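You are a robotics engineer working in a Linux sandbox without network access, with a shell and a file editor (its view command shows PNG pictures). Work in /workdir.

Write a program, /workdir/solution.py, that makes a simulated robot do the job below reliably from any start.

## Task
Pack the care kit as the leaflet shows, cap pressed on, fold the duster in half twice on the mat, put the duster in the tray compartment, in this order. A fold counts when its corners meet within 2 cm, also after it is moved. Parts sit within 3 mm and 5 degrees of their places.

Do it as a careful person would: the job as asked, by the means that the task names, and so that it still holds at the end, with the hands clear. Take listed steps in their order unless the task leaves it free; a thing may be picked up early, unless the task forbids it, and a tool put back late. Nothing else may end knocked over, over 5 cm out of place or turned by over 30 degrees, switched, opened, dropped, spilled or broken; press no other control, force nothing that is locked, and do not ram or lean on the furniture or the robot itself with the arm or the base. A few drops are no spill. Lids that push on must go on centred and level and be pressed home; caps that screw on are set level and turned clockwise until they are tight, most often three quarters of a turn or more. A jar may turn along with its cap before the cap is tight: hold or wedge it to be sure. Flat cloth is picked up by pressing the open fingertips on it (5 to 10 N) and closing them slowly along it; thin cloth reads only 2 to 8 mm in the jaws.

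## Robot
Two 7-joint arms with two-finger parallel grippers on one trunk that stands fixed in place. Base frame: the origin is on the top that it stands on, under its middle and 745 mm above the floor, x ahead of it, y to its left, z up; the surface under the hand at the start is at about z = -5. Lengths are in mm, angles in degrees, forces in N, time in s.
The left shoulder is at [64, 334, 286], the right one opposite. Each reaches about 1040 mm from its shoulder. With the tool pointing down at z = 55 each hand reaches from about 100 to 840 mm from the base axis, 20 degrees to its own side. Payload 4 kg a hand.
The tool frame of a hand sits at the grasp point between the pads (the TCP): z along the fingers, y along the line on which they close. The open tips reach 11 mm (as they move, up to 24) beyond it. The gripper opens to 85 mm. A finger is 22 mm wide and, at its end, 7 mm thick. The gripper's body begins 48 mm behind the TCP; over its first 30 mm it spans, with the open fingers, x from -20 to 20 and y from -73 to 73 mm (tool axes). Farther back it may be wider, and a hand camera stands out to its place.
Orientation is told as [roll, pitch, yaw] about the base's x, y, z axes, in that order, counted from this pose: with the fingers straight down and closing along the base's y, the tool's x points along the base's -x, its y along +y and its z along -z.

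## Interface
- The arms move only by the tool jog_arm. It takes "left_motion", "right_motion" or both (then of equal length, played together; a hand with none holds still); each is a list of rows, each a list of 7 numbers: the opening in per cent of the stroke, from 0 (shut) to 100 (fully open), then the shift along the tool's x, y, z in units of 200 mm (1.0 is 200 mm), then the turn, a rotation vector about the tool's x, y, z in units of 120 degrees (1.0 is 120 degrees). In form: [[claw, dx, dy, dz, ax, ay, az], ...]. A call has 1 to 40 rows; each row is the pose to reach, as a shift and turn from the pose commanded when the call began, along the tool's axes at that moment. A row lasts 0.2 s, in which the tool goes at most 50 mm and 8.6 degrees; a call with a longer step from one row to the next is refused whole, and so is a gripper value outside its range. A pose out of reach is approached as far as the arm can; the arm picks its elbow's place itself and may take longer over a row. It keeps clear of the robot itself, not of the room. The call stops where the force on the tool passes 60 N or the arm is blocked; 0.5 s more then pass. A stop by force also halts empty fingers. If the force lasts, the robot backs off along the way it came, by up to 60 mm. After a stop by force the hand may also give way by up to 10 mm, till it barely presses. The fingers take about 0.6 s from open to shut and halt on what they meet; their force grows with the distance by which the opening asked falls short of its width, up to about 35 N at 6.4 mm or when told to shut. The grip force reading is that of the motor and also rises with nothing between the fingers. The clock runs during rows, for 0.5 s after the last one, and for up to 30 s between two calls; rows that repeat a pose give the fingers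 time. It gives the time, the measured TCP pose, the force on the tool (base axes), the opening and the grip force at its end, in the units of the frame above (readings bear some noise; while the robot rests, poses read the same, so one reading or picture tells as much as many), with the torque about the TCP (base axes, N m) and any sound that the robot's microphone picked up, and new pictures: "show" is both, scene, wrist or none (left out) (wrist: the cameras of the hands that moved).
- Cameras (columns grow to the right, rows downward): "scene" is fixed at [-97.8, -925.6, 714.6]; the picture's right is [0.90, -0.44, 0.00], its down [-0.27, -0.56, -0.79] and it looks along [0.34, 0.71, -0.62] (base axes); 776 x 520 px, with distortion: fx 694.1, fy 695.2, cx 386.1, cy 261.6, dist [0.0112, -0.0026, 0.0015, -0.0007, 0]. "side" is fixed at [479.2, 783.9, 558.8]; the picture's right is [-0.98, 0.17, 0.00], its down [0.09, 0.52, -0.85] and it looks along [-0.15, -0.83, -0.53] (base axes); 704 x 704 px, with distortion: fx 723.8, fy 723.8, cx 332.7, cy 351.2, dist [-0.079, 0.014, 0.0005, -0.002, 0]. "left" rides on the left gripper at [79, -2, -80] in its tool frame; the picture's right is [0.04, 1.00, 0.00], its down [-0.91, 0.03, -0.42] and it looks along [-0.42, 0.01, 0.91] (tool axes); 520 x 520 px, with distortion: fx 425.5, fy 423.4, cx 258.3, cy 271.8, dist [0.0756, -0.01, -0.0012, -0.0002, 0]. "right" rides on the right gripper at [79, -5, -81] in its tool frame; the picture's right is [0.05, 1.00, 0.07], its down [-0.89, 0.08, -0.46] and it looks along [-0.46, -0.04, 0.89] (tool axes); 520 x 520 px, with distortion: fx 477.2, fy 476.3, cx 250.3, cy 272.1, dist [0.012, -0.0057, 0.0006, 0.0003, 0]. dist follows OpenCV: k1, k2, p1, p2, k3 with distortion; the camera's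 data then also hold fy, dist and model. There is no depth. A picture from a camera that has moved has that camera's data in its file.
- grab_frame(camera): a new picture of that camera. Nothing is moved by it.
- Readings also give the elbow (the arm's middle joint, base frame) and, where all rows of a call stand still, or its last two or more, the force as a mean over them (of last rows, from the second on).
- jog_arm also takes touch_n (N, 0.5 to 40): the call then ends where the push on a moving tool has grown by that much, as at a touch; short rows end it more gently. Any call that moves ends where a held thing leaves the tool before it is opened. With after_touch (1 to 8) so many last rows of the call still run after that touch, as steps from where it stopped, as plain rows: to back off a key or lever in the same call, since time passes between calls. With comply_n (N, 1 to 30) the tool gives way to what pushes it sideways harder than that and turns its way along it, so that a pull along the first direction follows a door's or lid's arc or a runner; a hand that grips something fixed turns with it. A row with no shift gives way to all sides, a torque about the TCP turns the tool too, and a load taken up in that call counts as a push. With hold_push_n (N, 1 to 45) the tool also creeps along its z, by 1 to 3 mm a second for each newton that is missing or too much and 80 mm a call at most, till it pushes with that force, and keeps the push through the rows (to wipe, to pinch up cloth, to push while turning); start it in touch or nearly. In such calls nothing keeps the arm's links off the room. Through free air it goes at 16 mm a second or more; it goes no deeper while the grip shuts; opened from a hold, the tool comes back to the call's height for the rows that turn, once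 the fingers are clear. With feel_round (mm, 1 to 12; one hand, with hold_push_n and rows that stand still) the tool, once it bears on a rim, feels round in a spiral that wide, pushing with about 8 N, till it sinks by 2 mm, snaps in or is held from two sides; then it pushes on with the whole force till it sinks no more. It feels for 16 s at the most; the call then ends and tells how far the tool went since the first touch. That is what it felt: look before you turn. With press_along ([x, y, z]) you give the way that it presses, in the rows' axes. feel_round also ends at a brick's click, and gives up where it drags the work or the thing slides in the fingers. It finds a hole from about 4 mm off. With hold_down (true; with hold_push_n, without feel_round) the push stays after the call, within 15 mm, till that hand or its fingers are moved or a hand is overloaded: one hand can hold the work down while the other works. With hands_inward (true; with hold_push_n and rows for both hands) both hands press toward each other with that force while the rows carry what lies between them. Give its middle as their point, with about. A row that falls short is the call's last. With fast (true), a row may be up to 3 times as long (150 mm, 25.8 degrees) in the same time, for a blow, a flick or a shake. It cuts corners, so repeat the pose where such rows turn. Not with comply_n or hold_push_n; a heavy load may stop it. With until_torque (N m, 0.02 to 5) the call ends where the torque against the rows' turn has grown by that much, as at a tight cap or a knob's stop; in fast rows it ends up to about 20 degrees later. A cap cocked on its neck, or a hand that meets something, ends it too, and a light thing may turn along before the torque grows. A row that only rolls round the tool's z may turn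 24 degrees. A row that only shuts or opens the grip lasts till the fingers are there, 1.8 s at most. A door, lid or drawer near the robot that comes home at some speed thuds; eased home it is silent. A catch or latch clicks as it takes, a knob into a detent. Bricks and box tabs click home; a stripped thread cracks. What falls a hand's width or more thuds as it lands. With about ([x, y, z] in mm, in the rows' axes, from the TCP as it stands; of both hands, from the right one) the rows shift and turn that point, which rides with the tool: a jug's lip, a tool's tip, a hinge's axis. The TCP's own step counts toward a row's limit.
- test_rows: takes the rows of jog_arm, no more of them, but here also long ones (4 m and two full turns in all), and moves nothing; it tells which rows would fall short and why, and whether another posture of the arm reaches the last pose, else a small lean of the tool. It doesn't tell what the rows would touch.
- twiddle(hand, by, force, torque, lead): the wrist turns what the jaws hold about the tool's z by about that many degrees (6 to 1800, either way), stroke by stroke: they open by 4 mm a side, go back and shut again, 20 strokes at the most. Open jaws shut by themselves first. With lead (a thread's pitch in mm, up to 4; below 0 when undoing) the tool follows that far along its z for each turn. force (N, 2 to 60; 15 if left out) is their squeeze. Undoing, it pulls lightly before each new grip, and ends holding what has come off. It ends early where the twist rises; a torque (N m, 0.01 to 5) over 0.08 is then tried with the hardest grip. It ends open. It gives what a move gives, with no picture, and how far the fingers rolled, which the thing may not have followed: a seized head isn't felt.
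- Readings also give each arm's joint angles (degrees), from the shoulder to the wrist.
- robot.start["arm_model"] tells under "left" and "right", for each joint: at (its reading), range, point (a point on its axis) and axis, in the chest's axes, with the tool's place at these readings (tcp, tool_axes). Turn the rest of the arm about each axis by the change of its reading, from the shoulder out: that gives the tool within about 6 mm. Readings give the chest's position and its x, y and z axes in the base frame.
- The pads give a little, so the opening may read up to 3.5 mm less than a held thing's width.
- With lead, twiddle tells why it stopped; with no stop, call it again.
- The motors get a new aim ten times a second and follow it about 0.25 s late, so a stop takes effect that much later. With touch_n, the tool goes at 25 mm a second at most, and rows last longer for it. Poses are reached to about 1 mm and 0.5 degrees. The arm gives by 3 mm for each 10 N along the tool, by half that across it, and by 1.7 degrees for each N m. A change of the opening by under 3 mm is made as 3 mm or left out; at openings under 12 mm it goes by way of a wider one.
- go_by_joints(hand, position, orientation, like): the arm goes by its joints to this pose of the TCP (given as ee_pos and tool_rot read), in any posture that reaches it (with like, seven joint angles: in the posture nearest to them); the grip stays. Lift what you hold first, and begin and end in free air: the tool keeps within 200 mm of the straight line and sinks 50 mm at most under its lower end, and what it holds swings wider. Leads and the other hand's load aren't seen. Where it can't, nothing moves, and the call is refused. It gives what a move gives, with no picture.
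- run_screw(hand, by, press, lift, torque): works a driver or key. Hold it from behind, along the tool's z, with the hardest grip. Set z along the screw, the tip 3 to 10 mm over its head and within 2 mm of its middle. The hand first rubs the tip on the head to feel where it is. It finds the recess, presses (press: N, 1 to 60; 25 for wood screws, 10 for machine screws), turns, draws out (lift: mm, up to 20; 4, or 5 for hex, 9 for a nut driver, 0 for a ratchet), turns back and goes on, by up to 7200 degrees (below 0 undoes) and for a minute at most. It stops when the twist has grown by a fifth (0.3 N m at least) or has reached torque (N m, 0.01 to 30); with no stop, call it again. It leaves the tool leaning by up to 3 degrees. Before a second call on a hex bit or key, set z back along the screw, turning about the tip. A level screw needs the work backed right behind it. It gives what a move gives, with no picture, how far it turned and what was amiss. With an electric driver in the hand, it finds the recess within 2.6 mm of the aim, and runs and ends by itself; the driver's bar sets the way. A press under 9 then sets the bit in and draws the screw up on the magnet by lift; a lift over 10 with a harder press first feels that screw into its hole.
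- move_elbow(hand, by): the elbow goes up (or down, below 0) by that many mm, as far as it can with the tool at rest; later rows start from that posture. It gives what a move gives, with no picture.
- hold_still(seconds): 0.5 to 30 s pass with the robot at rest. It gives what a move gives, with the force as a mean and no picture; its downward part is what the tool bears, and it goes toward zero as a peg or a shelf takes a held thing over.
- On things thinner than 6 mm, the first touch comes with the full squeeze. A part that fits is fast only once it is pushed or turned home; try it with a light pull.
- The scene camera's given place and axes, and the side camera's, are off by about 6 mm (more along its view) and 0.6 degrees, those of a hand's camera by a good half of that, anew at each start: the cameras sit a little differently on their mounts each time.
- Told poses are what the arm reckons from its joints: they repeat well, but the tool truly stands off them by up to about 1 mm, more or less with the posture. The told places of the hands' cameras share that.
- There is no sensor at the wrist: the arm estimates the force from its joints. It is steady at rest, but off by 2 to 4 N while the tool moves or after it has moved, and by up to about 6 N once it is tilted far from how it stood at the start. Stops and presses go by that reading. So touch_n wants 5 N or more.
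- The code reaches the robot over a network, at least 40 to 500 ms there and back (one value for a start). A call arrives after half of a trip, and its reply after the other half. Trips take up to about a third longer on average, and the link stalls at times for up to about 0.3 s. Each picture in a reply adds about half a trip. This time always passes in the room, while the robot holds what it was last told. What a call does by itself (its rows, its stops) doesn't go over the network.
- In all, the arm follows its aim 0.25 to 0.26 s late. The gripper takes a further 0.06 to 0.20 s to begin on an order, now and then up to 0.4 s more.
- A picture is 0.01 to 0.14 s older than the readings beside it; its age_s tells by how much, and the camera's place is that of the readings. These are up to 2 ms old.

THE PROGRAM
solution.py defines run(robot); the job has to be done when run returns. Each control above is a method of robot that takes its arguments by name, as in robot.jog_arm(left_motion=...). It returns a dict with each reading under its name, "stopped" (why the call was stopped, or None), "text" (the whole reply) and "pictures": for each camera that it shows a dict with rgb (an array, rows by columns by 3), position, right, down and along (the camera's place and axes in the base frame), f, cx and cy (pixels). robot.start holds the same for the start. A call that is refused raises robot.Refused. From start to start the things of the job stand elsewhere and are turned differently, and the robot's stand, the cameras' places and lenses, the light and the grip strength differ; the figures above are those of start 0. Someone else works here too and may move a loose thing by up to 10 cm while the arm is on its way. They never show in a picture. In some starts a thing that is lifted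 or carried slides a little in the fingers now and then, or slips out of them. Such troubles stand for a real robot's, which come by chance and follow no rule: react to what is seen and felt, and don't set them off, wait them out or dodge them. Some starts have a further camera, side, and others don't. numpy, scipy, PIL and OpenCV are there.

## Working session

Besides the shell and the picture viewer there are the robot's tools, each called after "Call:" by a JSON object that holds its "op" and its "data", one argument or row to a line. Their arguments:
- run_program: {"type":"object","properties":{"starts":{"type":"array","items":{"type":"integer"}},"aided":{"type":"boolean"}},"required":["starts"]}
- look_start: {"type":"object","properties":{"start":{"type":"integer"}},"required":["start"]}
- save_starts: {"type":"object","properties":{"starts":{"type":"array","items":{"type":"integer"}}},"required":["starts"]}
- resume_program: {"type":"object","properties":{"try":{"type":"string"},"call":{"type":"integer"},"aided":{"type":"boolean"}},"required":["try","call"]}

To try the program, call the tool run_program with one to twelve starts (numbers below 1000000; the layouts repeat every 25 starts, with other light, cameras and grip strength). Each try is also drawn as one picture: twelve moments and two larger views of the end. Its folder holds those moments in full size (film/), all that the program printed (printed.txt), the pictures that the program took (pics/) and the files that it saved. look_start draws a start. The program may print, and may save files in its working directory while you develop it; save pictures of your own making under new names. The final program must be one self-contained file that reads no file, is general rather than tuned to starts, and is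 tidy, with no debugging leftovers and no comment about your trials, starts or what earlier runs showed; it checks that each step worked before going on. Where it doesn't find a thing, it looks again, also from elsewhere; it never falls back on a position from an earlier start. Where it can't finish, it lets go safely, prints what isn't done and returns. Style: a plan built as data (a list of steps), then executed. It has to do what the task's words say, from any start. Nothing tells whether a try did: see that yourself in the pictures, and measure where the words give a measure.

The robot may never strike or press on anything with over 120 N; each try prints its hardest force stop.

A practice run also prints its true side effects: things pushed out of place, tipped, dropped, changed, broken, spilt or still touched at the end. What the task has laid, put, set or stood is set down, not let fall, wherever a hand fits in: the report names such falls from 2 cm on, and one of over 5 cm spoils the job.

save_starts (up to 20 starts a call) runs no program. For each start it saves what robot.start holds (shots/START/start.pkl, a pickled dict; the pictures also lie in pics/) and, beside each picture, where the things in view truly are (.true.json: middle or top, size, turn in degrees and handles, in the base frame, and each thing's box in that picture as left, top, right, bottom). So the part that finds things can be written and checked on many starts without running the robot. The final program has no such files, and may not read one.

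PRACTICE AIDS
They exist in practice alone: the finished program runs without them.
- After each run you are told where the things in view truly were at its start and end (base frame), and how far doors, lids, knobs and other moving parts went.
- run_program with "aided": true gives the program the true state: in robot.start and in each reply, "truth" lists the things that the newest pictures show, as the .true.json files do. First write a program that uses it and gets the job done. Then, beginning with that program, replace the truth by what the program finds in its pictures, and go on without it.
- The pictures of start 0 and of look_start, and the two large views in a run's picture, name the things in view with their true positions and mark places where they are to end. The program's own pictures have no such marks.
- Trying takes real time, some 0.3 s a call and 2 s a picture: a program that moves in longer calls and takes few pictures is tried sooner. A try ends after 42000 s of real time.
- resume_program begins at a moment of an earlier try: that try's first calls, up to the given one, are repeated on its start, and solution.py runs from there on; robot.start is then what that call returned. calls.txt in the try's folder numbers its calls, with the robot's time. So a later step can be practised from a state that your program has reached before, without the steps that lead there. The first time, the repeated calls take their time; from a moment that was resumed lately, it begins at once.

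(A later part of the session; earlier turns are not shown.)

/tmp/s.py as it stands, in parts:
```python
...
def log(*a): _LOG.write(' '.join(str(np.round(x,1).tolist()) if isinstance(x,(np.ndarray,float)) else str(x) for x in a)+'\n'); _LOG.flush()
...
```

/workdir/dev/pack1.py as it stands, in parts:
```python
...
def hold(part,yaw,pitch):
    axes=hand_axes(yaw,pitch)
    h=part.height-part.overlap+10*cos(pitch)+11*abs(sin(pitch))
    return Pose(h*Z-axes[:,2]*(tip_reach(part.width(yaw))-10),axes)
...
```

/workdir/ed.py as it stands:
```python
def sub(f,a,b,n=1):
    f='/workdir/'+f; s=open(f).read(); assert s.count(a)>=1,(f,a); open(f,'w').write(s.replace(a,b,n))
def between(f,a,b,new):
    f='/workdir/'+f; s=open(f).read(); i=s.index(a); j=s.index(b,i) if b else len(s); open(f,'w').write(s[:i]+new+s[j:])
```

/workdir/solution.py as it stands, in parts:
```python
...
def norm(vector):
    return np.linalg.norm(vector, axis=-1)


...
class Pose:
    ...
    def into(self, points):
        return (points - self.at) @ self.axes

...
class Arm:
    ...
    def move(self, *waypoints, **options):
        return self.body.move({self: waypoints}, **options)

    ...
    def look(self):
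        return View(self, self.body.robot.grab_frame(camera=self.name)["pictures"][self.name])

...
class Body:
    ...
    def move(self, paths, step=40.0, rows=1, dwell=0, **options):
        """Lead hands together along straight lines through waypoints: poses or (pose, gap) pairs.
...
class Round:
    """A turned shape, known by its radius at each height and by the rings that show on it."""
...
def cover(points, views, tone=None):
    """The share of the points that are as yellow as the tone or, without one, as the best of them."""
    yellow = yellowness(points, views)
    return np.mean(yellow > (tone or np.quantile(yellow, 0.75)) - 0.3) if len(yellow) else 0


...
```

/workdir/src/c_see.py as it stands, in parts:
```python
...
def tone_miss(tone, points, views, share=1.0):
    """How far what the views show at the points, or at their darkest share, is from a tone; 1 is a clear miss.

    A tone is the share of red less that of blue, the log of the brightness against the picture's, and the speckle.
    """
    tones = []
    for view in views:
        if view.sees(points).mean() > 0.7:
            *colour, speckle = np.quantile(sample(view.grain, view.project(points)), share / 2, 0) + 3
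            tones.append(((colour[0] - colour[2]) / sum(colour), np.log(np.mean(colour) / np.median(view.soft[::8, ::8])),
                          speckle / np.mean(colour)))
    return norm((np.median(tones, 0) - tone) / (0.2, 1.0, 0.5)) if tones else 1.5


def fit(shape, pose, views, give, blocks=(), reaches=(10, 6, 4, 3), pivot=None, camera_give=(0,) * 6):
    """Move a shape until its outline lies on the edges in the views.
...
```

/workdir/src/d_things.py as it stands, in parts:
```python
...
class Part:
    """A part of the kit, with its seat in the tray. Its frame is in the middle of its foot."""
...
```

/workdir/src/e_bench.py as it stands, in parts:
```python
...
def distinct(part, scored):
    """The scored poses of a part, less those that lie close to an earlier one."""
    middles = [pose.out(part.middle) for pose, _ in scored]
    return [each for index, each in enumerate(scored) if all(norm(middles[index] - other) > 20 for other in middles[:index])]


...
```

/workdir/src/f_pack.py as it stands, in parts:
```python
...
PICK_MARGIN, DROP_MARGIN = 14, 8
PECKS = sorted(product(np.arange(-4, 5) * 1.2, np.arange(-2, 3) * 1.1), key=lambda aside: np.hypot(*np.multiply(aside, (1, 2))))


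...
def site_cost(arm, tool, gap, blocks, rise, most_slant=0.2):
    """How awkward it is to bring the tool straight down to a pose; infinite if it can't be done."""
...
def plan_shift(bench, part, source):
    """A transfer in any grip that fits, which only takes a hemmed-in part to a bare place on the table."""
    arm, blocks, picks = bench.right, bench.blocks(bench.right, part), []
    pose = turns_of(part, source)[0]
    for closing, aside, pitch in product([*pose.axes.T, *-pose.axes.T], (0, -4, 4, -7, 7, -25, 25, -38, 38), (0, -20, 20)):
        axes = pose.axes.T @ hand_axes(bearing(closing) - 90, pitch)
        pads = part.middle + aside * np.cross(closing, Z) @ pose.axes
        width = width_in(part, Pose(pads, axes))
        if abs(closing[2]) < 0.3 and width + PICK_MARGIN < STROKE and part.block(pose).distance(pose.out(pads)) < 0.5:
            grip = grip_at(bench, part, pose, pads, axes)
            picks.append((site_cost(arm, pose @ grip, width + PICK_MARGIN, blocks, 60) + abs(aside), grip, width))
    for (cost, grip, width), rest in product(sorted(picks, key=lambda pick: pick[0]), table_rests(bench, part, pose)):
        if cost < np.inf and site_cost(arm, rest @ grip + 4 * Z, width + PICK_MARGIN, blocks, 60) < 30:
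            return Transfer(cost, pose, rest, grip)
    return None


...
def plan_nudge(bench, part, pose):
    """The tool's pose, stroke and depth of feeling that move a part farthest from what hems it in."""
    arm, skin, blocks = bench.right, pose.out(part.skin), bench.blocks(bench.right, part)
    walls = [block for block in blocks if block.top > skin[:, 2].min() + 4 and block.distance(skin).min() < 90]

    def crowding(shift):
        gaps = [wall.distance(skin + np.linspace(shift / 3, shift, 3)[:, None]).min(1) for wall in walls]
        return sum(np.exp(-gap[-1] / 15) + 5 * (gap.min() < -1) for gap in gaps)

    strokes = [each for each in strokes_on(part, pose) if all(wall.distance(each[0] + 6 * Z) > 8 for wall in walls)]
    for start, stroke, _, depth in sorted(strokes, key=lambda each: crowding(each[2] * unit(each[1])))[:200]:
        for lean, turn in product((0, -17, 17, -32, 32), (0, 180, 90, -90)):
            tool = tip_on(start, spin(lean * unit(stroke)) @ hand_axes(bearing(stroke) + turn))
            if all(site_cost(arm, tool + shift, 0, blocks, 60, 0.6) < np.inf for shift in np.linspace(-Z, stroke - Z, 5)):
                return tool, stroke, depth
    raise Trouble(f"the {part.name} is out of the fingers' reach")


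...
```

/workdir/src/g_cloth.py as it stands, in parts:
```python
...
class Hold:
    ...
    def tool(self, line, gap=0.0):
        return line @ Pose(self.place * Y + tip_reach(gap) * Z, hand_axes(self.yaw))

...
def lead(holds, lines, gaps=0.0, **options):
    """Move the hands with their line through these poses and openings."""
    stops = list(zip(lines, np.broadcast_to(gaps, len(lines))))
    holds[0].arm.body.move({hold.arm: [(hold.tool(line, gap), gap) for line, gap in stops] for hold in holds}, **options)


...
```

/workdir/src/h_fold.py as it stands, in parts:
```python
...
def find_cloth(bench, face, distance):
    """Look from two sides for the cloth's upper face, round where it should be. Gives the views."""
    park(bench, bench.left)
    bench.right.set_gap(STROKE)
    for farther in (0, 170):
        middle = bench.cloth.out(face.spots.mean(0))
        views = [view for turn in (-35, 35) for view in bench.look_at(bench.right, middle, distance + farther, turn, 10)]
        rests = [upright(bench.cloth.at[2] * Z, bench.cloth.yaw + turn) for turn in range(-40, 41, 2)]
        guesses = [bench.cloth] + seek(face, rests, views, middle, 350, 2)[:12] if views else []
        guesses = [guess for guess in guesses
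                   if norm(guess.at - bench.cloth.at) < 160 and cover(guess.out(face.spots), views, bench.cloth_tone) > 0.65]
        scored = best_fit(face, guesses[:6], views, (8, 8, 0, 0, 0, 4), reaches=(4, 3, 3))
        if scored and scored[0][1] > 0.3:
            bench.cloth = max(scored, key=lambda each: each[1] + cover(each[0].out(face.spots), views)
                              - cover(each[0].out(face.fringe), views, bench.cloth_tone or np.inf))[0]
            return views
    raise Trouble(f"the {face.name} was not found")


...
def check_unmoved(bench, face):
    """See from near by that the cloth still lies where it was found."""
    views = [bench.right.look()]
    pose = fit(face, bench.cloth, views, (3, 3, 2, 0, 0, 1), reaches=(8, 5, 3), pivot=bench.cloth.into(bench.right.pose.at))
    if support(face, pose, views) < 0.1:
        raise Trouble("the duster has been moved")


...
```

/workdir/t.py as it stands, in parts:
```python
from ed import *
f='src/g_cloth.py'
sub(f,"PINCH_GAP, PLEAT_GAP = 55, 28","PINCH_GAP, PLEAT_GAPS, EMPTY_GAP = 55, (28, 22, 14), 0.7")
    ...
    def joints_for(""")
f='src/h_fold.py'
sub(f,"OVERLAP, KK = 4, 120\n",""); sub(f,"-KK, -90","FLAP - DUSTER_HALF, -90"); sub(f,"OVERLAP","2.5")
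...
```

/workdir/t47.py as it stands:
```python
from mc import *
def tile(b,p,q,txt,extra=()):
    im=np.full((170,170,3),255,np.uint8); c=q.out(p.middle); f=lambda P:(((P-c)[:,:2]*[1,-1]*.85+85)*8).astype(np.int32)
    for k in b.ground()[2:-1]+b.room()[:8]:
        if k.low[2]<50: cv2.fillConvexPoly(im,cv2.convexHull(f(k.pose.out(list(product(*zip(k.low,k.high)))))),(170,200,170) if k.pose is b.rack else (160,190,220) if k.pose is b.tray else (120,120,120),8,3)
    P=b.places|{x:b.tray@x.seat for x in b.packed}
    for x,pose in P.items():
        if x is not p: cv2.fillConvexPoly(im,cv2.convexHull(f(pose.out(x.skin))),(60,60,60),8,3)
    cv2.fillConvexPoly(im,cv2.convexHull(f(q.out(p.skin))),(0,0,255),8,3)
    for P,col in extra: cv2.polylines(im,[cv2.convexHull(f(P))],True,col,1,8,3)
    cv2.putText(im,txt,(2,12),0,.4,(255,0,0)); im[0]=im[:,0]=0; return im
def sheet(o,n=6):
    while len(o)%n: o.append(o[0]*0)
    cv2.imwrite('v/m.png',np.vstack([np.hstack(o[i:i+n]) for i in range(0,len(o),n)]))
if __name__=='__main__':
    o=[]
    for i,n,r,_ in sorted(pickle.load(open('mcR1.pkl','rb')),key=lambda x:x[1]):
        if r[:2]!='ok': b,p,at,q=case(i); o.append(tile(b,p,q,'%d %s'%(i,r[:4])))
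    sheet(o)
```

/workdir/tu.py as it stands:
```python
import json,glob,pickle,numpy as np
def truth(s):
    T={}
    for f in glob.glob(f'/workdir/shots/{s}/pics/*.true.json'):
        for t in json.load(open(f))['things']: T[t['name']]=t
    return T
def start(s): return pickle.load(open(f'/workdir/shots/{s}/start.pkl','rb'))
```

```bash
cd /workdir && python3 - <<'E'
from ed import *
sub('src/c_see.py','''            tones.append(((colour[0] - colour[2]) / sum(colour), np.log(np.mean(colour) / np.median(view.soft[::8, ::8])),
                          speckle / np.mean(colour)))''','''            tones.append(((colour[0] - colour[2]) / sum(colour),
                          np.log(np.mean(colour) / np.median(view.soft[::8, ::8])), speckle / np.mean(colour)))''')
sub('src/e_bench.py','''    return [each for index, each in enumerate(scored) if all(norm(middles[index] - other) > 20 for other in middles[:index])]''','''    return [each for index, each in enumerate(scored)
            if all(norm(middles[index] - other) > 20 for other in middles[:index])]''')
sub('src/f_pack.py','''np.arange(-2, 3) * 1.1), key=lambda aside''','''np.arange(-2, 3) * 1.1),
               key=lambda aside''')
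sub('src/f_pack.py','''    for closing, aside, pitch in product([*pose.axes.T, *-pose.axes.T], (0, -4, 4, -7, 7, -25, 25, -38, 38), (0, -20, 20)):''','''    asides = (0, -4, 4, -7, 7, -25, 25, -38, 38)
    for closing, aside, pitch in product([*pose.axes.T, *-pose.axes.T], asides, (0, -20, 20)):''')
sub('src/f_pack.py','''            if all(site_cost(arm, tool + shift, 0, blocks, 60, 0.6) < np.inf for shift in np.linspace(-Z, stroke - Z, 5)):''','''            way = [tool + shift for shift in np.linspace(-Z, stroke - Z, 5)]
            if all(site_cost(arm, each, 0, blocks, 60, 0.6) < np.inf for each in way):''')
sub('src/g_cloth.py','''    holds[0].arm.body.move({hold.arm: [(hold.tool(line, gap), gap) for line, gap in stops] for hold in holds}, **options)''','''    paths = {hold.arm: [(hold.tool(line, gap), gap) for line, gap in stops] for hold in holds}
    holds[0].arm.body.move(paths, **options)''')
sub('src/h_fold.py','''        views = [view for turn in (-35, 35) for view in bench.look_at''','''        views = [view for turn in (-35, 35)
                 for view in bench.look_at''')
sub('src/h_fold.py','''        guesses = [guess for guess in guesses
                   if norm(guess.at - bench.cloth.at) < 160 and cover(''','''        guesses = [guess for guess in guesses if norm(guess.at - bench.cloth.at) < 160
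                   and cover(''')
sub('src/h_fold.py','''    views = [bench.right.look()]
    pose = fit(face, bench.cloth, views, (3, 3, 2, 0, 0, 1), reaches=(8, 5, 3), pivot=bench.cloth.into(bench.right.pose.at))''','''    views, pivot = [bench.right.look()], bench.cloth.into(bench.right.pose.at)
    pose = fit(face, bench.cloth, views, (3, 3, 2, 0, 0, 1), reaches=(8, 5, 3), pivot=pivot)''')
E
sed -n 784p solution.py; cat lint.py | head -30
```

```text
BOTTLE = Part("oil bottle", Round([(15, 0), (15.4, 1.2), (15.4, 59), (16, 60), (9, 72), (7.8, 72.1), (7.8, 83), (7, 84)],
import dis,builtins,ast,sys,re
src=open('/workdir/solution.py').read(); top=compile(src,'s','exec')
def walk(c):
    yield c
    for k in c.co_consts:
        if hasattr(k,'co_code'): yield from walk(k)
stored={i.argval for i in dis.get_instructions(top) if i.opname in('STORE_NAME','STORE_GLOBAL')}
used=set()
for c in walk(top):
    loc={i.argval for i in dis.get_instructions(c) if i.opname=='STORE_NAME'}
    for i in dis.get_instructions(c):
        if i.opname in('LOAD_GLOBAL','LOAD_NAME'):
            used.add(i.argval)
            if i.argval not in stored|loc and not hasattr(builtins,i.argval) and i.argval not in('__annotations__','UM','V'): print('undefined',i.argval,c.co_name)
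if len(sys.argv)>1:
    print('unused',stored-used)
    for n in ast.walk(ast.parse(src)):
        if isinstance(n,ast.FunctionDef):
            if len(re.findall(r'\b'+n.name+r'\b',src))<2 and not n.name.startswith('__'): print('unused def',n.name)
            names=[x.id for x in ast.walk(n) if isinstance(x,ast.Name) and isinstance(x.ctx,ast.Load)]
            for a in [a.arg for a in n.args.args]+[x.id for x in ast.walk(n) if isinstance(x,ast.Name) and isinstance(x.ctx,ast.Store)]:
                if a not in names and not a.startswith('_') and a!='self': print('unused local',n.name,a)
    print('long',[i+1 for i,l in enumerate(src.split('\n')) if len(l)>120])
```

```bash
cd /workdir && python3 - <<'E'
from ed import *
sub('src/d_things.py','''BOTTLE = Part("oil bottle", Round([(15, 0), (15.4, 1.2), (15.4, 59), (16, 60), (9, 72), (7.8, 72.1), (7.8, 83), (7, 84)],
                                  [(15.6''','''BOTTLE = Part("oil bottle",
              Round([(15, 0), (15.4, 1.2), (15.4, 59), (16, 60), (9, 72), (7.8, 72.1), (7.8, 83), (7, 84)],
                    [(15.6''')
E
cat src/[a-z]_*.py > solution.py; python3 lint.py x; cp -r src old/src_105
```

```text
unused {'run', '__doc__'}
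long [1804]
```

Call:
{"op": "run_program", "data": {
  "starts": [301,303,305,308,310,313,316,318,321,324]
}}

```text
start 301: the program ran to its end; ended at 1098 s after 551 calls; force stops 0; side effects: none; picture: runs/105_start301/film.png
truly, at the start (base frame, mm): small wax tin middle [361.0, -411.0, 13.0], turned 154.0 degrees; cork block middle [204.0, -286.0, 16.0], turned -180.0 degrees; oil bottle middle [379.0, -287.0, 41.0], turned -136.0 degrees; wax brush middle [241.0, -361.0, 48.0], turned -92.0 degrees; beech wax stick middle [391.0, -367.0, 33.0], turned -92.0 degrees; walnut wax stick middle [341.0, -365.0, 33.0], turned -92.0 degrees; white wax stick middle [291.0, -363.0, 33.0], turned -92.0 degrees; bottle cap middle [134.0, -371.0, 8.0], turned -102.0 degrees; duster middle [373.0, 199.0, 3.0], its own corners [[228.0, 327.0, 3.0], [240.0, 57.0, 3.0], [518.0, 69.0, 3.0], [506.0, 340.0, 3.0]], 99% lying open; mat top [386.0, 184.0, 2.0], turned -92.0 degrees; tray compartment top [447.0, -146.0, 5.0], turned -93.0 degrees; leaflet middle [667.0, -21.0, 132.0], turned -92.0 degrees; wooden tray middle [378.0, -143.0, 14.0], turned -93.0 degrees
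truly, at the end (base frame, mm): small wax tin middle [315.0, -78.0, 29.0], turned -69.0 degrees; cork block middle [321.0, -142.0, 28.0], turned -93.0 degrees; oil bottle middle [315.0, -205.0, 47.0], turned -99.0 degrees; wax brush middle [251.0, -67.0, 50.0], turned -23.0 degrees; beech wax stick middle [249.0, -112.0, 35.0], turned -43.0 degrees; walnut wax stick middle [247.0, -158.0, 35.0], turned -43.0 degrees; white wax stick middle [244.0, -204.0, 35.0], turned -43.0 degrees; bottle cap middle [315.0, -205.0, 86.0], turned -15.0 degrees; duster middle [448.0, -139.0, 8.0], its own corners [[394.0, -63.0, 6.0], [395.0, -62.0, 7.0], [393.0, -64.0, 8.0], [392.0, -72.0, 6.0]], 26% lying open; mat top [386.0, 184.0, 2.0], turned -92.0 degrees; tray compartment top [448.0, -146.0, 5.0], turned -93.0 degrees

start 303: the program ran to its end; ended at 875 s after 472 calls; force stops 0; side effects: none; picture: runs/105_start303/film.png
truly, at the start (base frame, mm): small wax tin middle [231.0, -447.0, 11.0], turned 121.0 degrees; cork block middle [536.0, -396.0, 14.0], turned 16.0 degrees; oil bottle middle [305.0, -275.0, 39.0], turned -171.0 degrees; wax brush middle [423.0, -360.0, 46.0], turned -83.0 degrees; beech wax stick middle [274.0, -377.0, 31.0], turned -83.0 degrees; walnut wax stick middle [373.0, -366.0, 31.0], turned -83.0 degrees; white wax stick middle [323.0, -371.0, 31.0], turned -83.0 degrees; bottle cap middle [156.0, -240.0, 6.0], turned 165.0 degrees; duster middle [333.0, 204.0, 1.0], its own corners [[160.0, 289.0, 1.0], [243.0, 32.0, 1.0], [507.0, 117.0, 1.0], [424.0, 375.0, 1.0]], 99% lying open; mat top [334.0, 184.0, 0.0], turned -83.0 degrees; tray compartment top [448.0, -114.0, 3.0], turned -80.0 degrees; wooden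 tray middle [379.0, -126.0, 12.0], turned -80.0 degrees; leaflet middle [649.0, 14.0, 130.0], turned -83.0 degrees
truly, at the end (base frame, mm): small wax tin middle [304.0, -78.0, 27.0], turned -130.0 degrees; cork block middle [324.0, -138.0, 26.0], turned 100.0 degrees; oil bottle middle [330.0, -201.0, 45.0], turned -121.0 degrees; wax brush middle [239.0, -80.0, 48.0], turned -20.0 degrees; beech wax stick middle [247.0, -125.0, 33.0], turned -20.0 degrees; walnut wax stick middle [255.0, -170.0, 33.0], turned -30.0 degrees; white wax stick middle [262.0, -216.0, 33.0], turned -41.0 degrees; bottle cap middle [330.0, -201.0, 84.0], turned 156.0 degrees; duster middle [448.0, -107.0, 6.0], its own corners [[376.0, -47.0, 4.0], [376.0, -46.0, 5.0], [376.0, -47.0, 6.0], [377.0, -58.0, 4.0]], 26% lying open; mat top [334.0, 184.0, 0.0], turned -83.0 degrees; tray compartment top [448.0, -114.0, 3.0], turned -80.0 degrees

start 305: the program ran to its end; ended at 966 s after 538 calls; force stops 0; side effects: none; picture: runs/105_start305/film.png
truly, at the start (base frame, mm): small wax tin middle [502.0, -208.0, 12.0], turned 178.0 degrees; cork block middle [349.0, -372.0, 15.0], turned -129.0 degrees; oil bottle middle [574.0, -225.0, 40.0], turned 164.0 degrees; wax brush middle [331.0, -317.0, 47.0], turned -84.0 degrees; beech wax stick middle [381.0, -312.0, 32.0], turned -84.0 degrees; walnut wax stick middle [282.0, -322.0, 32.0], turned -84.0 degrees; white wax stick middle [431.0, -306.0, 32.0], turned -84.0 degrees; bottle cap middle [258.0, -371.0, 6.0], turned 93.0 degrees; duster middle [331.0, 259.0, 2.0], its own corners [[161.0, 352.0, 1.0], [233.0, 91.0, 1.0], [501.0, 165.0, 1.0], [429.0, 427.0, 1.0]], 99% lying open; mat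 top [346.0, 238.0, 1.0], turned -84.0 degrees; tray compartment top [446.0, -64.0, 4.0], turned -81.0 degrees; leaflet middle [660.0, 66.0, 131.0], turned -84.0 degrees; wooden tray middle [377.0, -75.0, 13.0], turned -81.0 degrees
truly, at the end (base frame, mm): small wax tin middle [302.0, -27.0, 28.0], turned -85.0 degrees; cork block middle [322.0, -87.0, 27.0], turned 99.0 degrees; oil bottle middle [329.0, -150.0, 46.0], turned 53.0 degrees; wax brush middle [237.0, -28.0, 49.0], turned -30.0 degrees; beech wax stick middle [244.0, -73.0, 34.0], turned -31.0 degrees; walnut wax stick middle [253.0, -118.0, 34.0], turned -41.0 degrees; white wax stick middle [259.0, -164.0, 34.0], turned -51.0 degrees; bottle cap middle [329.0, -150.0, 85.0], turned -158.0 degrees; duster middle [448.0, -57.0, 7.0], its own corners [[378.0, 4.0, 5.0], [379.0, 6.0, 6.0], [377.0, 4.0, 7.0], [381.0, -2.0, 4.0]], 26% lying open; mat top [346.0, 238.0, 1.0], turned -84.0 degrees; tray compartment top [446.0, -64.0, 4.0], turned -81.0 degrees
find the tray, the mat and the leaflet: the leaflet was not found
find the tray, the mat and the leaflet: the mat was not found

start 308: the program ran to its end; ended at 1238 s after 571 calls; force stops 0; side effects: none; picture: runs/105_start308/film.png
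truly, at the start (base frame, mm): small wax tin middle [415.0, -442.0, 8.0], turned 125.0 degrees; cork block middle [124.0, -414.0, 11.0], turned -153.0 degrees; oil bottle middle [373.0, -249.0, 36.0], turned -129.0 degrees; wax brush middle [315.0, -349.0, 43.0], turned -86.0 degrees; beech wax stick middle [365.0, -346.0, 28.0], turned -86.0 degrees; walnut wax stick middle [265.0, -352.0, 28.0], turned -86.0 degrees; white wax stick middle [414.0, -342.0, 28.0], turned -86.0 degrees; bottle cap middle [658.0, -276.0, 3.0], turned -31.0 degrees; duster middle [357.0, 227.0, -2.0], its own corners [[186.0, 318.0, -2.0], [261.0, 58.0, -2.0], [528.0, 135.0, -2.0], [453.0, 395.0, -2.0]], 99% lying open; mat top [352.0, 205.0, -3.0], turned -86.0 degrees; tray compartment top [445.0, -99.0, 0.0], turned -85.0 degrees; leaflet middle [659.0, 20.0, 127.0], turned -86.0 degrees; wooden tray middle [375.0, -105.0, 9.0], turned -85.0 degrees
truly, at the end (base frame, mm): small wax tin middle [305.0, -50.0, 24.0], turned -169.0 degrees; cork block middle [319.0, -112.0, 23.0], turned 95.0 degrees; oil bottle middle [321.0, -175.0, 42.0], turned -85.0 degrees; wax brush middle [240.0, -47.0, 45.0], turned -22.0 degrees; beech wax stick middle [245.0, -92.0, 30.0], turned -25.0 degrees; walnut wax stick middle [248.0, -138.0, 30.0], turned -35.0 degrees; white wax stick middle [251.0, -184.0, 30.0], turned -44.0 degrees; bottle cap middle [321.0, -175.0, 81.0], turned -9.0 degrees; duster middle [444.0, -92.0, 3.0], its own corners [[377.0, -26.0, 1.0], [378.0, -26.0, 2.0], [378.0, -27.0, 3.0], [376.0, -38.0, 1.0]], 26% lying open; mat top [352.0, 205.0, -3.0], turned -86.0 degrees; tray compartment top [445.0, -99.0, 0.0], turned -85.0 degrees

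start 310: the program ran to its end; ended at 879 s after 496 calls; force stops 0; side effects: none; picture: runs/105_start310/film.png
truly, at the start (base frame, mm): small wax tin middle [209.0, -405.0, 10.0], turned 169.0 degrees; cork block middle [277.0, -437.0, 13.0], turned -106.0 degrees; oil bottle middle [94.0, -238.0, 38.0], turned -163.0 degrees; wax brush middle [226.0, -324.0, 45.0], turned -92.0 degrees; beech wax stick middle [276.0, -326.0, 30.0], turned -92.0 degrees; walnut wax stick middle [375.0, -329.0, 30.0], turned -92.0 degrees; white wax stick middle [325.0, -327.0, 30.0], turned -92.0 degrees; bottle cap middle [571.0, -228.0, 5.0], turned 144.0 degrees; duster middle [355.0, 252.0, 1.0], its own corners [[203.0, 372.0, 0.0], [230.0, 103.0, 0.0], [506.0, 130.0, 0.0], [479.0, 400.0, 0.0]], 98% lying open; mat top [369.0, 222.0, -1.0], turned -92.0 degrees; tray compartment top [423.0, -126.0, 2.0], turned -95.0 degrees; leaflet middle [655.0, 26.0, 129.0], turned -92.0 degrees; wooden tray middle [353.0, -120.0, 11.0], turned -95.0 degrees
truly, at the end (base frame, mm): small wax tin middle [293.0, -54.0, 26.0], turned -113.0 degrees; cork block middle [297.0, -117.0, 25.0], turned 85.0 degrees; oil bottle middle [287.0, -179.0, 44.0], turned 173.0 degrees; wax brush middle [230.0, -38.0, 47.0], turned -25.0 degrees; beech wax stick middle [226.0, -84.0, 32.0], turned -35.0 degrees; walnut wax stick middle [222.0, -130.0, 32.0], turned -35.0 degrees; white wax stick middle [218.0, -176.0, 32.0], turned -55.0 degrees; bottle cap middle [287.0, -179.0, 84.0], turned 84.0 degrees; duster middle [424.0, -117.0, 5.0], its own corners [[370.0, -42.0, 4.0], [370.0, -41.0, 5.0], [369.0, -40.0, 6.0], [369.0, -51.0, 3.0]], 26% lying open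; mat top [369.0, 222.0, -1.0], turned -92.0 degrees; tray compartment top [423.0, -126.0, 2.0], turned -95.0 degrees

start 313: the program ran to its end; ended at 1448 s after 719 calls; force stops 0; side effects: none; picture: runs/105_start313/film.png
truly, at the start (base frame, mm): small wax tin middle [505.0, -286.0, 9.0], turned 139.0 degrees; cork block middle [318.0, -450.0, 12.0], turned -162.0 degrees; oil bottle middle [430.0, -429.0, 37.0], turned 116.0 degrees; wax brush middle [215.0, -343.0, 44.0], turned -91.0 degrees; beech wax stick middle [365.0, -344.0, 29.0], turned -91.0 degrees; walnut wax stick middle [265.0, -343.0, 29.0], turned -91.0 degrees; white wax stick middle [315.0, -344.0, 29.0], turned -91.0 degrees; bottle cap middle [592.0, -298.0, 4.0], turned 109.0 degrees; duster middle [338.0, 182.0, -1.0], its own corners [[178.0, 289.0, -1.0], [226.0, 23.0, -1.0], [499.0, 72.0, -1.0], [451.0, 339.0, -1.0]], 99% lying open; mat top [346.0, 206.0, -2.0], turned -91.0 degrees; tray compartment top [408.0, -125.0, 1.0], turned -90.0 degrees; leaflet middle [637.0, -2.0, 128.0], turned -91.0 degrees; wooden tray middle [338.0, -125.0, 10.0], turned -90.0 degrees
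truly, at the end (base frame, mm): small wax tin middle [272.0, -65.0, 25.0], turned 173.0 degrees; cork block middle [281.0, -128.0, 24.0], turned -90.0 degrees; oil bottle middle [277.0, -191.0, 43.0], turned 175.0 degrees; wax brush middle [207.0, -55.0, 46.0], turned -16.0 degrees; beech wax stick middle [208.0, -102.0, 31.0], turned -30.0 degrees; walnut wax stick middle [208.0, -147.0, 31.0], turned -40.0 degrees; white wax stick middle [208.0, -193.0, 31.0], turned -50.0 degrees; bottle cap middle [277.0, -191.0, 82.0], turned -122.0 degrees; duster middle [405.0, -117.0, 4.0], its own corners [[342.0, -48.0, 2.0], [343.0, -47.0, 3.0], [342.0, -48.0, 3.0], [341.0, -58.0, 2.0]], 26% lying open; mat top [346.0, 206.0, -2.0], turned -91.0 degrees; tray compartment top [407.0, -125.0, 1.0], turned -90.0 degrees
pack the wax tin: the right arm was stopped: stopped in row 16 (right hand): the held thing left the tool; the commanded pose is now the measured one
pack the bottle cap: the right arm was stopped: stopped in row 24 (right hand): the held thing left the tool; the commanded pose is now the measured one
pack the wax brush: the right arm was stopped: stopped in row 12 (right hand): the held thing left the tool; the commanded pose is now the measured one

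start 316: the program ran to its end; ended at 880 s after 512 calls; force stops 0; side effects: none; picture: runs/105_start316/film.png
truly, at the start (base frame, mm): small wax tin middle [211.0, -667.0, 11.0], turned 131.0 degrees; cork block middle [379.0, -515.0, 14.0], turned 151.0 degrees; oil bottle middle [508.0, -544.0, 39.0], turned -63.0 degrees; wax brush middle [237.0, -578.0, 46.0], turned -91.0 degrees; beech wax stick middle [337.0, -579.0, 31.0], turned -91.0 degrees; walnut wax stick middle [387.0, -580.0, 31.0], turned -91.0 degrees; white wax stick middle [287.0, -579.0, 31.0], turned -91.0 degrees; bottle cap middle [109.0, -485.0, 5.0], turned 130.0 degrees; duster middle [362.0, -45.0, 1.0], its own corners [[204.0, 66.0, 0.0], [246.0, -201.0, 0.0], [520.0, -158.0, 0.0], [478.0, 110.0, 0.0]], 99% lying open; mat top [368.0, -30.0, 0.0], turned -91.0 degrees; tray compartment top [430.0, -340.0, 3.0], turned -91.0 degrees; leaflet middle [652.0, -207.0, 129.0], turned -92.0 degrees
truly, at the end (base frame, mm): small wax tin middle [295.0, -279.0, 27.0], turned -151.0 degrees; cork block middle [305.0, -341.0, 26.0], turned 89.0 degrees; oil bottle middle [300.0, -405.0, 45.0], turned -95.0 degrees; wax brush middle [232.0, -268.0, 48.0], turned 0.0 degrees; beech wax stick middle [230.0, -315.0, 33.0], turned -51.0 degrees; walnut wax stick middle [231.0, -360.0, 33.0], turned -61.0 degrees; white wax stick middle [230.0, -407.0, 33.0], turned -81.0 degrees; bottle cap middle [300.0, -405.0, 83.0], turned 173.0 degrees; duster middle [430.0, -336.0, 6.0], its own corners [[369.0, -265.0, 4.0], [370.0, -263.0, 5.0], [369.0, -264.0, 6.0], [372.0, -274.0, 3.0]], 27% lying open; mat top [368.0, -30.0, 0.0], turned -91.0 degrees; tray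 compartment top [430.0, -341.0, 3.0], turned -91.0 degrees

start 318: the program ran to its end; ended at 908 s after 504 calls; force stops 0; side effects: none; picture: runs/105_start318/film.png
truly, at the start (base frame, mm): small wax tin middle [519.0, -257.0, 7.0], turned -101.0 degrees; cork block middle [213.0, -293.0, 10.0], turned 66.0 degrees; oil bottle middle [359.0, -273.0, 35.0], turned 131.0 degrees; wax brush middle [185.0, -344.0, 42.0], turned -88.0 degrees; beech wax stick middle [335.0, -340.0, 27.0], turned -88.0 degrees; walnut wax stick middle [235.0, -343.0, 27.0], turned -88.0 degrees; white wax stick middle [285.0, -341.0, 27.0], turned -88.0 degrees; bottle cap middle [392.0, -395.0, 2.0], turned 71.0 degrees; duster middle [309.0, 195.0, -3.0], its own corners [[151.0, 307.0, -3.0], [192.0, 40.0, -3.0], [466.0, 82.0, -3.0], [425.0, 350.0, -3.0]], 99% lying open; mat top [294.0, 209.0, -4.0], turned -88.0 degrees; tray compartment top [376.0, -118.0, -1.0], turned -95.0 degrees; leaflet middle [594.0, 13.0, 126.0], turned -88.0 degrees
truly, at the end (base frame, mm): small wax tin middle [245.0, -47.0, 23.0], turned 15.0 degrees; cork block middle [250.0, -111.0, 22.0], turned 86.0 degrees; oil bottle middle [242.0, -174.0, 41.0], turned 167.0 degrees; wax brush middle [181.0, -33.0, 44.0], turned -15.0 degrees; beech wax stick middle [178.0, -79.0, 29.0], turned -24.0 degrees; walnut wax stick middle [174.0, -125.0, 29.0], turned -15.0 degrees; white wax stick middle [171.0, -171.0, 29.0], turned -55.0 degrees; bottle cap middle [242.0, -174.0, 80.0], turned 127.0 degrees; duster middle [379.0, -110.0, 2.0], its own corners [[326.0, -33.0, 0.0], [327.0, -32.0, 0.0], [327.0, -33.0, 1.0], [323.0, -44.0, 0.0]], 27% lying open; mat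 top [294.0, 209.0, -4.0], turned -88.0 degrees; tray compartment top [376.0, -118.0, -1.0], turned -95.0 degrees

start 321: the program ran to its end; ended at 928 s after 519 calls; force stops 0; side effects: none; picture: runs/105_start321/film.png
truly, at the start (base frame, mm): small wax tin middle [402.0, -576.0, 9.0], turned -110.0 degrees; cork block middle [722.0, -370.0, 12.0], turned -97.0 degrees; oil bottle middle [710.0, -221.0, 37.0], turned -122.0 degrees; wax brush middle [594.0, -456.0, 44.0], turned -45.0 degrees; beech wax stick middle [664.0, -385.0, 29.0], turned -45.0 degrees; walnut wax stick middle [629.0, -420.0, 29.0], turned -45.0 degrees; white wax stick middle [559.0, -491.0, 29.0], turned -45.0 degrees; bottle cap middle [683.0, -489.0, 3.0], turned -124.0 degrees; duster middle [285.0, -27.0, -1.0], its own corners [[93.0, -50.0, -2.0], [303.0, -220.0, -2.0], [478.0, -5.0, -2.0], [267.0, 166.0, -2.0]], 100% lying open; mat top [254.0, -17.0, -2.0], turned -45.0 degrees; tray compartment top [520.0, -190.0, 1.0], turned -45.0 degrees; leaflet middle [599.0, 54.0, 128.0], turned -44.0 degrees; wooden tray middle [470.0, -239.0, 10.0], turned -45.0 degrees
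truly, at the end (base frame, mm): small wax tin middle [381.0, -243.0, 25.0], turned -56.0 degrees; cork block middle [432.0, -281.0, 24.0], turned 134.0 degrees; oil bottle middle [474.0, -328.0, 43.0], turned -146.0 degrees; wax brush middle [329.0, -282.0, 46.0], turned -26.0 degrees; beech wax stick middle [361.0, -314.0, 31.0], turned -35.0 degrees; walnut wax stick middle [394.0, -347.0, 31.0], turned -56.0 degrees; white wax stick middle [426.0, -380.0, 31.0], turned -55.0 degrees; bottle cap middle [474.0, -328.0, 82.0], turned -87.0 degrees; duster middle [512.0, -188.0, 4.0], its own corners [[418.0, -186.0, 2.0], [419.0, -185.0, 3.0], [419.0, -187.0, 4.0], [424.0, -192.0, 1.0]], 27% lying open; mat top [254.0, -17.0, -2.0], turned -45.0 degrees; tray compartment top [520.0, -190.0, 1.0], turned -45.0 degrees

start 324: the program ran to its end; ended at 1024 s after 433 calls; force stops 0; side effects: none; picture: runs/105_start324/film.png
truly, at the start (base frame, mm): small wax tin middle [454.0, -326.0, 6.0], turned -38.0 degrees; cork block middle [390.0, -493.0, 9.0], turned -175.0 degrees; oil bottle middle [381.0, -287.0, 34.0], turned 4.0 degrees; wax brush middle [269.0, -361.0, 41.0], turned -93.0 degrees; beech wax stick middle [319.0, -364.0, 26.0], turned -93.0 degrees; walnut wax stick middle [219.0, -358.0, 26.0], turned -93.0 degrees; white wax stick middle [369.0, -366.0, 26.0], turned -93.0 degrees; bottle cap middle [3.0, -241.0, 0.0], turned 21.0 degrees; duster middle [369.0, 156.0, -4.0], its own corners [[217.0, 274.0, -5.0], [245.0, 6.0, -5.0], [522.0, 35.0, -5.0], [493.0, 304.0, -5.0]], 99% lying open; mat top [372.0, 185.0, -5.0], turned -93.0 degrees; tray compartment top [433.0, -139.0, -2.0], turned -91.0 degrees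; wooden tray middle [363.0, -137.0, 7.0], turned -91.0 degrees; leaflet middle [655.0, -35.0, 124.0], turned -93.0 degrees
truly, at the end (base frame, mm): small wax tin middle [298.0, -75.0, 22.0], turned 15.0 degrees; cork block middle [307.0, -139.0, 21.0], turned -91.0 degrees; oil bottle middle [301.0, -202.0, 40.0], turned 42.0 degrees; wax brush middle [269.0, -361.0, 41.0], turned -93.0 degrees; beech wax stick middle [319.0, -364.0, 26.0], turned -93.0 degrees; walnut wax stick middle [219.0, -358.0, 26.0], turned -93.0 degrees; white wax stick middle [369.0, -366.0, 26.0], turned -93.0 degrees; bottle cap middle [-13.0, -217.0, 0.0], turned 41.0 degrees; duster middle [369.0, 156.0, -4.0], its own corners [[217.0, 274.0, -5.0], [245.0, 6.0, -5.0], [522.0, 35.0, -5.0], [493.0, 304.0, -5.0]], 99% lying open; mat top [372.0, 185.0, -5.0], turned -93.0 degrees; tray compartment top [433.0, -139.0, -2.0], turned -91.0 degrees; wooden tray middle [363.0, -137.0, 7.0], turned -91.0 degrees
pack the bottle cap: the right arm was stopped: stopped in row 5 (right hand): the held thing left the tool; the commanded pose is now the measured one
pack the bottle cap: the right arm has no clear way
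pack the bottle cap: the right arm has no clear way
pack the bottle cap: the right arm has no clear way
pack the bottle cap: the right arm has no clear way
pack the bottle cap: the right arm has no clear way
Not done: pack the bottle cap; pack the white wax stick; pack the walnut wax stick; pack the beech wax stick; pack the wax brush; fold the duster in half; check the first fold; fold the duster in half again; square up and check the second fold; put the duster in the compartment; check the duster in the compartment; take the hands clear
```

```bash
cd /workdir && ls runs/105_start324 runs/105_start305 && ls runs/105_start305/pics | head -30 | tr '\n' ' '; cat runs/105_start305/pics/$(ls runs/105_start305/pics | grep json | sed -n 6p) | head -c 700; echo; tail -42 runs/105_start324/calls.txt | cut -c1-60 | tr '\n' ';'
```

```text
runs/105_start305:
calls.txt
film
film.png
pics
printed.txt
solution.py

runs/105_start324:
calls.txt
film
film.png
pics
printed.txt
solution.py
000_left.json 000_left.png 000_right.json 000_right.png 000_scene.json 000_scene.png 000_side.json 000_side.png 001_left.json 001_left.png 002_right.json 002_right.png 008_right.json 008_right.png 011_right.json 011_right.png 015_right.json 015_right.png 019_right.json 019_right.png 023_right.json 023_right.png 027_right.json 027_right.png 031_right.json 031_right.png 037_right.json 037_right.png 040_right.json 040_right.png {"position": [386.9, -283.8, 341.6], "right": [-0.0295, 0.9969, -0.0731], "down": [0.8693, 0.0616, 0.4906], "along": [0.4935, -0.0491, -0.8683], "f": 519.8, "cx": 269.8, "cy": 260.2, "fy": 518.4, "dist": [0.0695, -0.027, 0.0001, -0.0002, 0], "model": "radial", "age_s": 0.052}
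387 909.0 s jog_arm;388 910.9 s jog_arm;389 912.3 s jog_arm;390 914.1 s jog_arm;391 915.1 s jog_arm;392 917.1 s jog_arm;393 920.5 s jog_arm;394 923.9 s go_by_joints;395 924.9 s jog_arm;396 925.2 s grab_frame;397 929.1 s go_by_joints;398 930.1 s jog_arm;399 930.4 s grab_frame;400 941.9 s go_by_joints;401 944.3 s go_by_joints;402 945.3 s jog_arm;403 945.7 s grab_frame;404 949.2 s go_by_joints;405 955.0 s go_by_joints;406 957.5 s go_by_joints;407 958.5 s jog_arm;408 958.8 s grab_frame;409 977.1 s jog_arm;410 979.6 s go_by_joints;411 980.7 s jog_arm;412 981.0 s grab_frame;413 982.5 s jog_arm;414 983.8 s jog_arm;415 985.1 s jog_arm;416 986.3 s jog_arm;417 989.0 s jog_arm;418 992.2 s jog_arm;419 993.9 s jog_arm;420 995.5 s jog_arm;421 997.1 s jog_arm;422 999.0 s jog_arm;423 999.3 s grab_frame;424 1014.8 s jog_arm;425 1018.6 s jog_arm;426 1020.2 s jog_arm;427 1021.7 s jog_arm;428 1023.5 s jog_arm;
```

View /workdir/runs/105_start324/film.png

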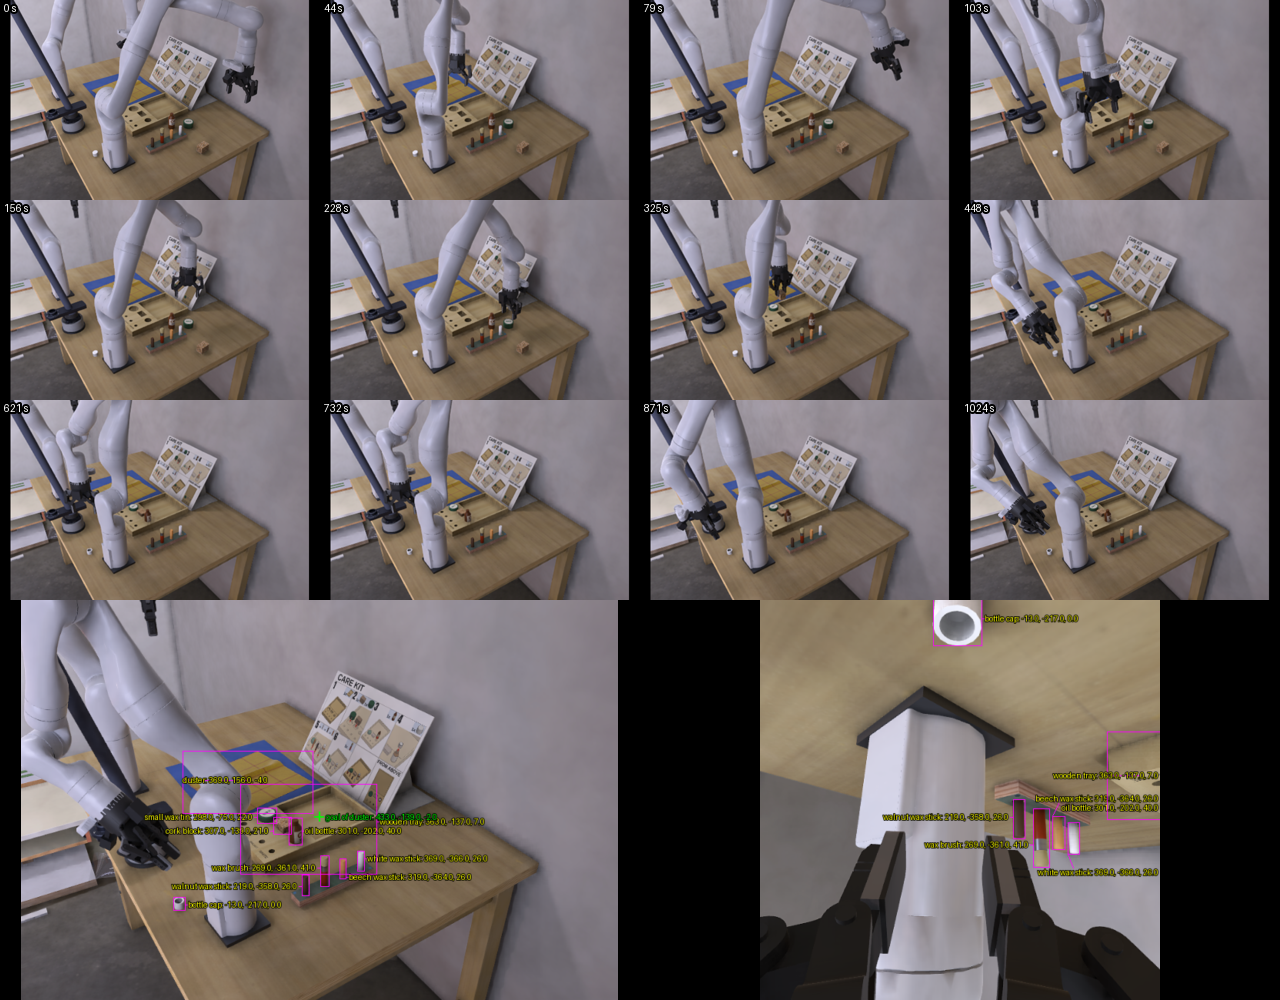

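```bash
cd /workdir && sed -n 40,120p mc.py; cat t48.py | head -20
```

```text
Bench.judge=lambda b,p,g,*a,**k:[(g[0],1)]
Bench.sightings=lambda b,p,*a,**k:[(b.body.robot.true,1)]
_nudge=nudge; _pn=plan_nudge; NUD=[]
def plan_nudge(b,p,q): r=_pn(b,p,q); NUD.append((q,*r)); return r
def nudge(b,p):
    _nudge(b,p); q,tool,st=NUD[-1]; r=b.body.robot; top=q.out(p.skin)[:,2].max()
    q=q+(st/2 if fingertips(tool,15)[:,2].min()>top-.3 else st-3*unit(st)); m=q.out(p.middle); r.true=p.rest(level(m)+b.floor_at(m)*Z,q.axes)
    if len(NUD)>4: raise Trouble('nudges')
_look=Arm.look
def make(n,part,s=None):
    r=FR(); Arm.look=_look; b=r.b=Bench(r); Arm.look=lambda a:type('V',(),dict(tool=a.pose)); s=s or S[n]; r.part=part
    for k in('tray','mat','rack','leaflet'): setattr(b,k,Pose(*s[k]))
    A=LOOSE+RACKED; b.packed=list(A[:A.index(part)]); b.places={N[k]:Pose(*v) for k,v in s['places'].items()}; b.searching=False
    park(b,b.left); return b
def fallen(b,part,rng):
    src=b.places[part].at; seat=(b.tray@part.seat).at
    while True:
        at=src+rng.uniform()*(seat-src); m=level(at+rng.normal(0,40,3))
        q=part.rests(0,True); lying=[x for x in q if abs(x.axes[2,2])<.5]; q=lying if rng.uniform()<.75 or part.shape.height>50 else [x for x in q if abs(x.axes[2,2])>.5]
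        q=q[rng.integers(len(q))]; f=b.floor_at(m); q=q+m+f*Z; B=b.ground()+b.parts(part)+b.room()
        ok=lambda q:min(k.distance(q.out(part.skin)+.3*Z).min() for k in B)>0 and b.floor_at(q.out(part.middle))==f
        if not ok(q): continue
        if not part.shape.rough and abs(q.axes[2,2])<.5:
            way=np.cross(q.axes[:,2],Z)*rng.choice([-1,1]); far=rng.exponential(60)
            for _ in range(int(min(far,150)/2)):
                if ok(q+2*way): q=q+2*way
                else:
                    alt=[Pose(q.out(part.middle)+k*way,spin(a*Z)@q.axes)@upright(-part.middle) for k,a in((.5,3),(.5,-3))]; alt=[x for x in alt if ok(x)]
                    if not alt: break
                    q=alt[0]
        return at,q
def trial(b,part,at,q):
    NUD.clear(); r=b.body.robot; r.true=q; a=b.right; p=Pose(level(at)+(b.table+150)*Z,hand_axes(bearing(at-a.shoulder)+180)); r.setp(a,p); a.aim=p; b.lose(part,at)
    try: pack(b,0,part); return 'ok%d'%r.picks+'n'*len(NUD)
    except Trouble as e:
        if DEBUG: raise
        return str(e)[-12:]+':'+'/'.join(f.name for f in traceback.extract_tb(e.__traceback__)[3:5])
DEBUG=0
def case(i):
    rng=np.random.default_rng(i); n=sorted(S)[rng.integers(len(S))]; part=(LOOSE+RACKED[2:])[i%6]; b=make(n,part); return (b,part,*fallen(b,part,rng))
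def one(i): c=case(i); t=time.time(); return i,c[1].name,trial(*c),time.time()-t
if __name__=='__main__':
    from multiprocessing import Pool
    R=Pool(2).map(one,eval(sys.argv[1]),3); pickle.dump(R,open('/tmp/mcR.pkl','wb'))
    for n in N:
        r=[x for x in R if x[1]==n]
        if r: print(n,'t%.0f'%max(x[3] for x in r),*[f"{k}={sum(x[2]==k for x in r)}"+('' if k[:2]=='ok' else str([x[0] for x in r if x[2]==k][:4]).replace(' ','')) for k in sorted({x[2] for x in r})])
from t47 import *
from multiprocessing import Pool
def f(i):
    b,p,at,q=case(i); P=dict(b.places); K=list(b.packed); r=trial(b,p,at,q); b.places=P; b.packed=K
    ex=[]
    for x,tool,st in NUD: ex+=[(x.out(p.skin),(0,0,160)),(tool.out(box_skin((-11,-7.5,23),(11,7.5,24),30)),(255,0,0)),(np.array([tool.at,tool.at+st]),(255,0,0))]
    return tile(b,p,q,'%d %s'%(i,r[:18]),ex)
sheet(Pool(2).map(f,[i for i,n,r,_ in sorted(pickle.load(open('mcR1.pkl','rb')),key=lambda x:x[1]) if r[:2]!='ok'],1))
```

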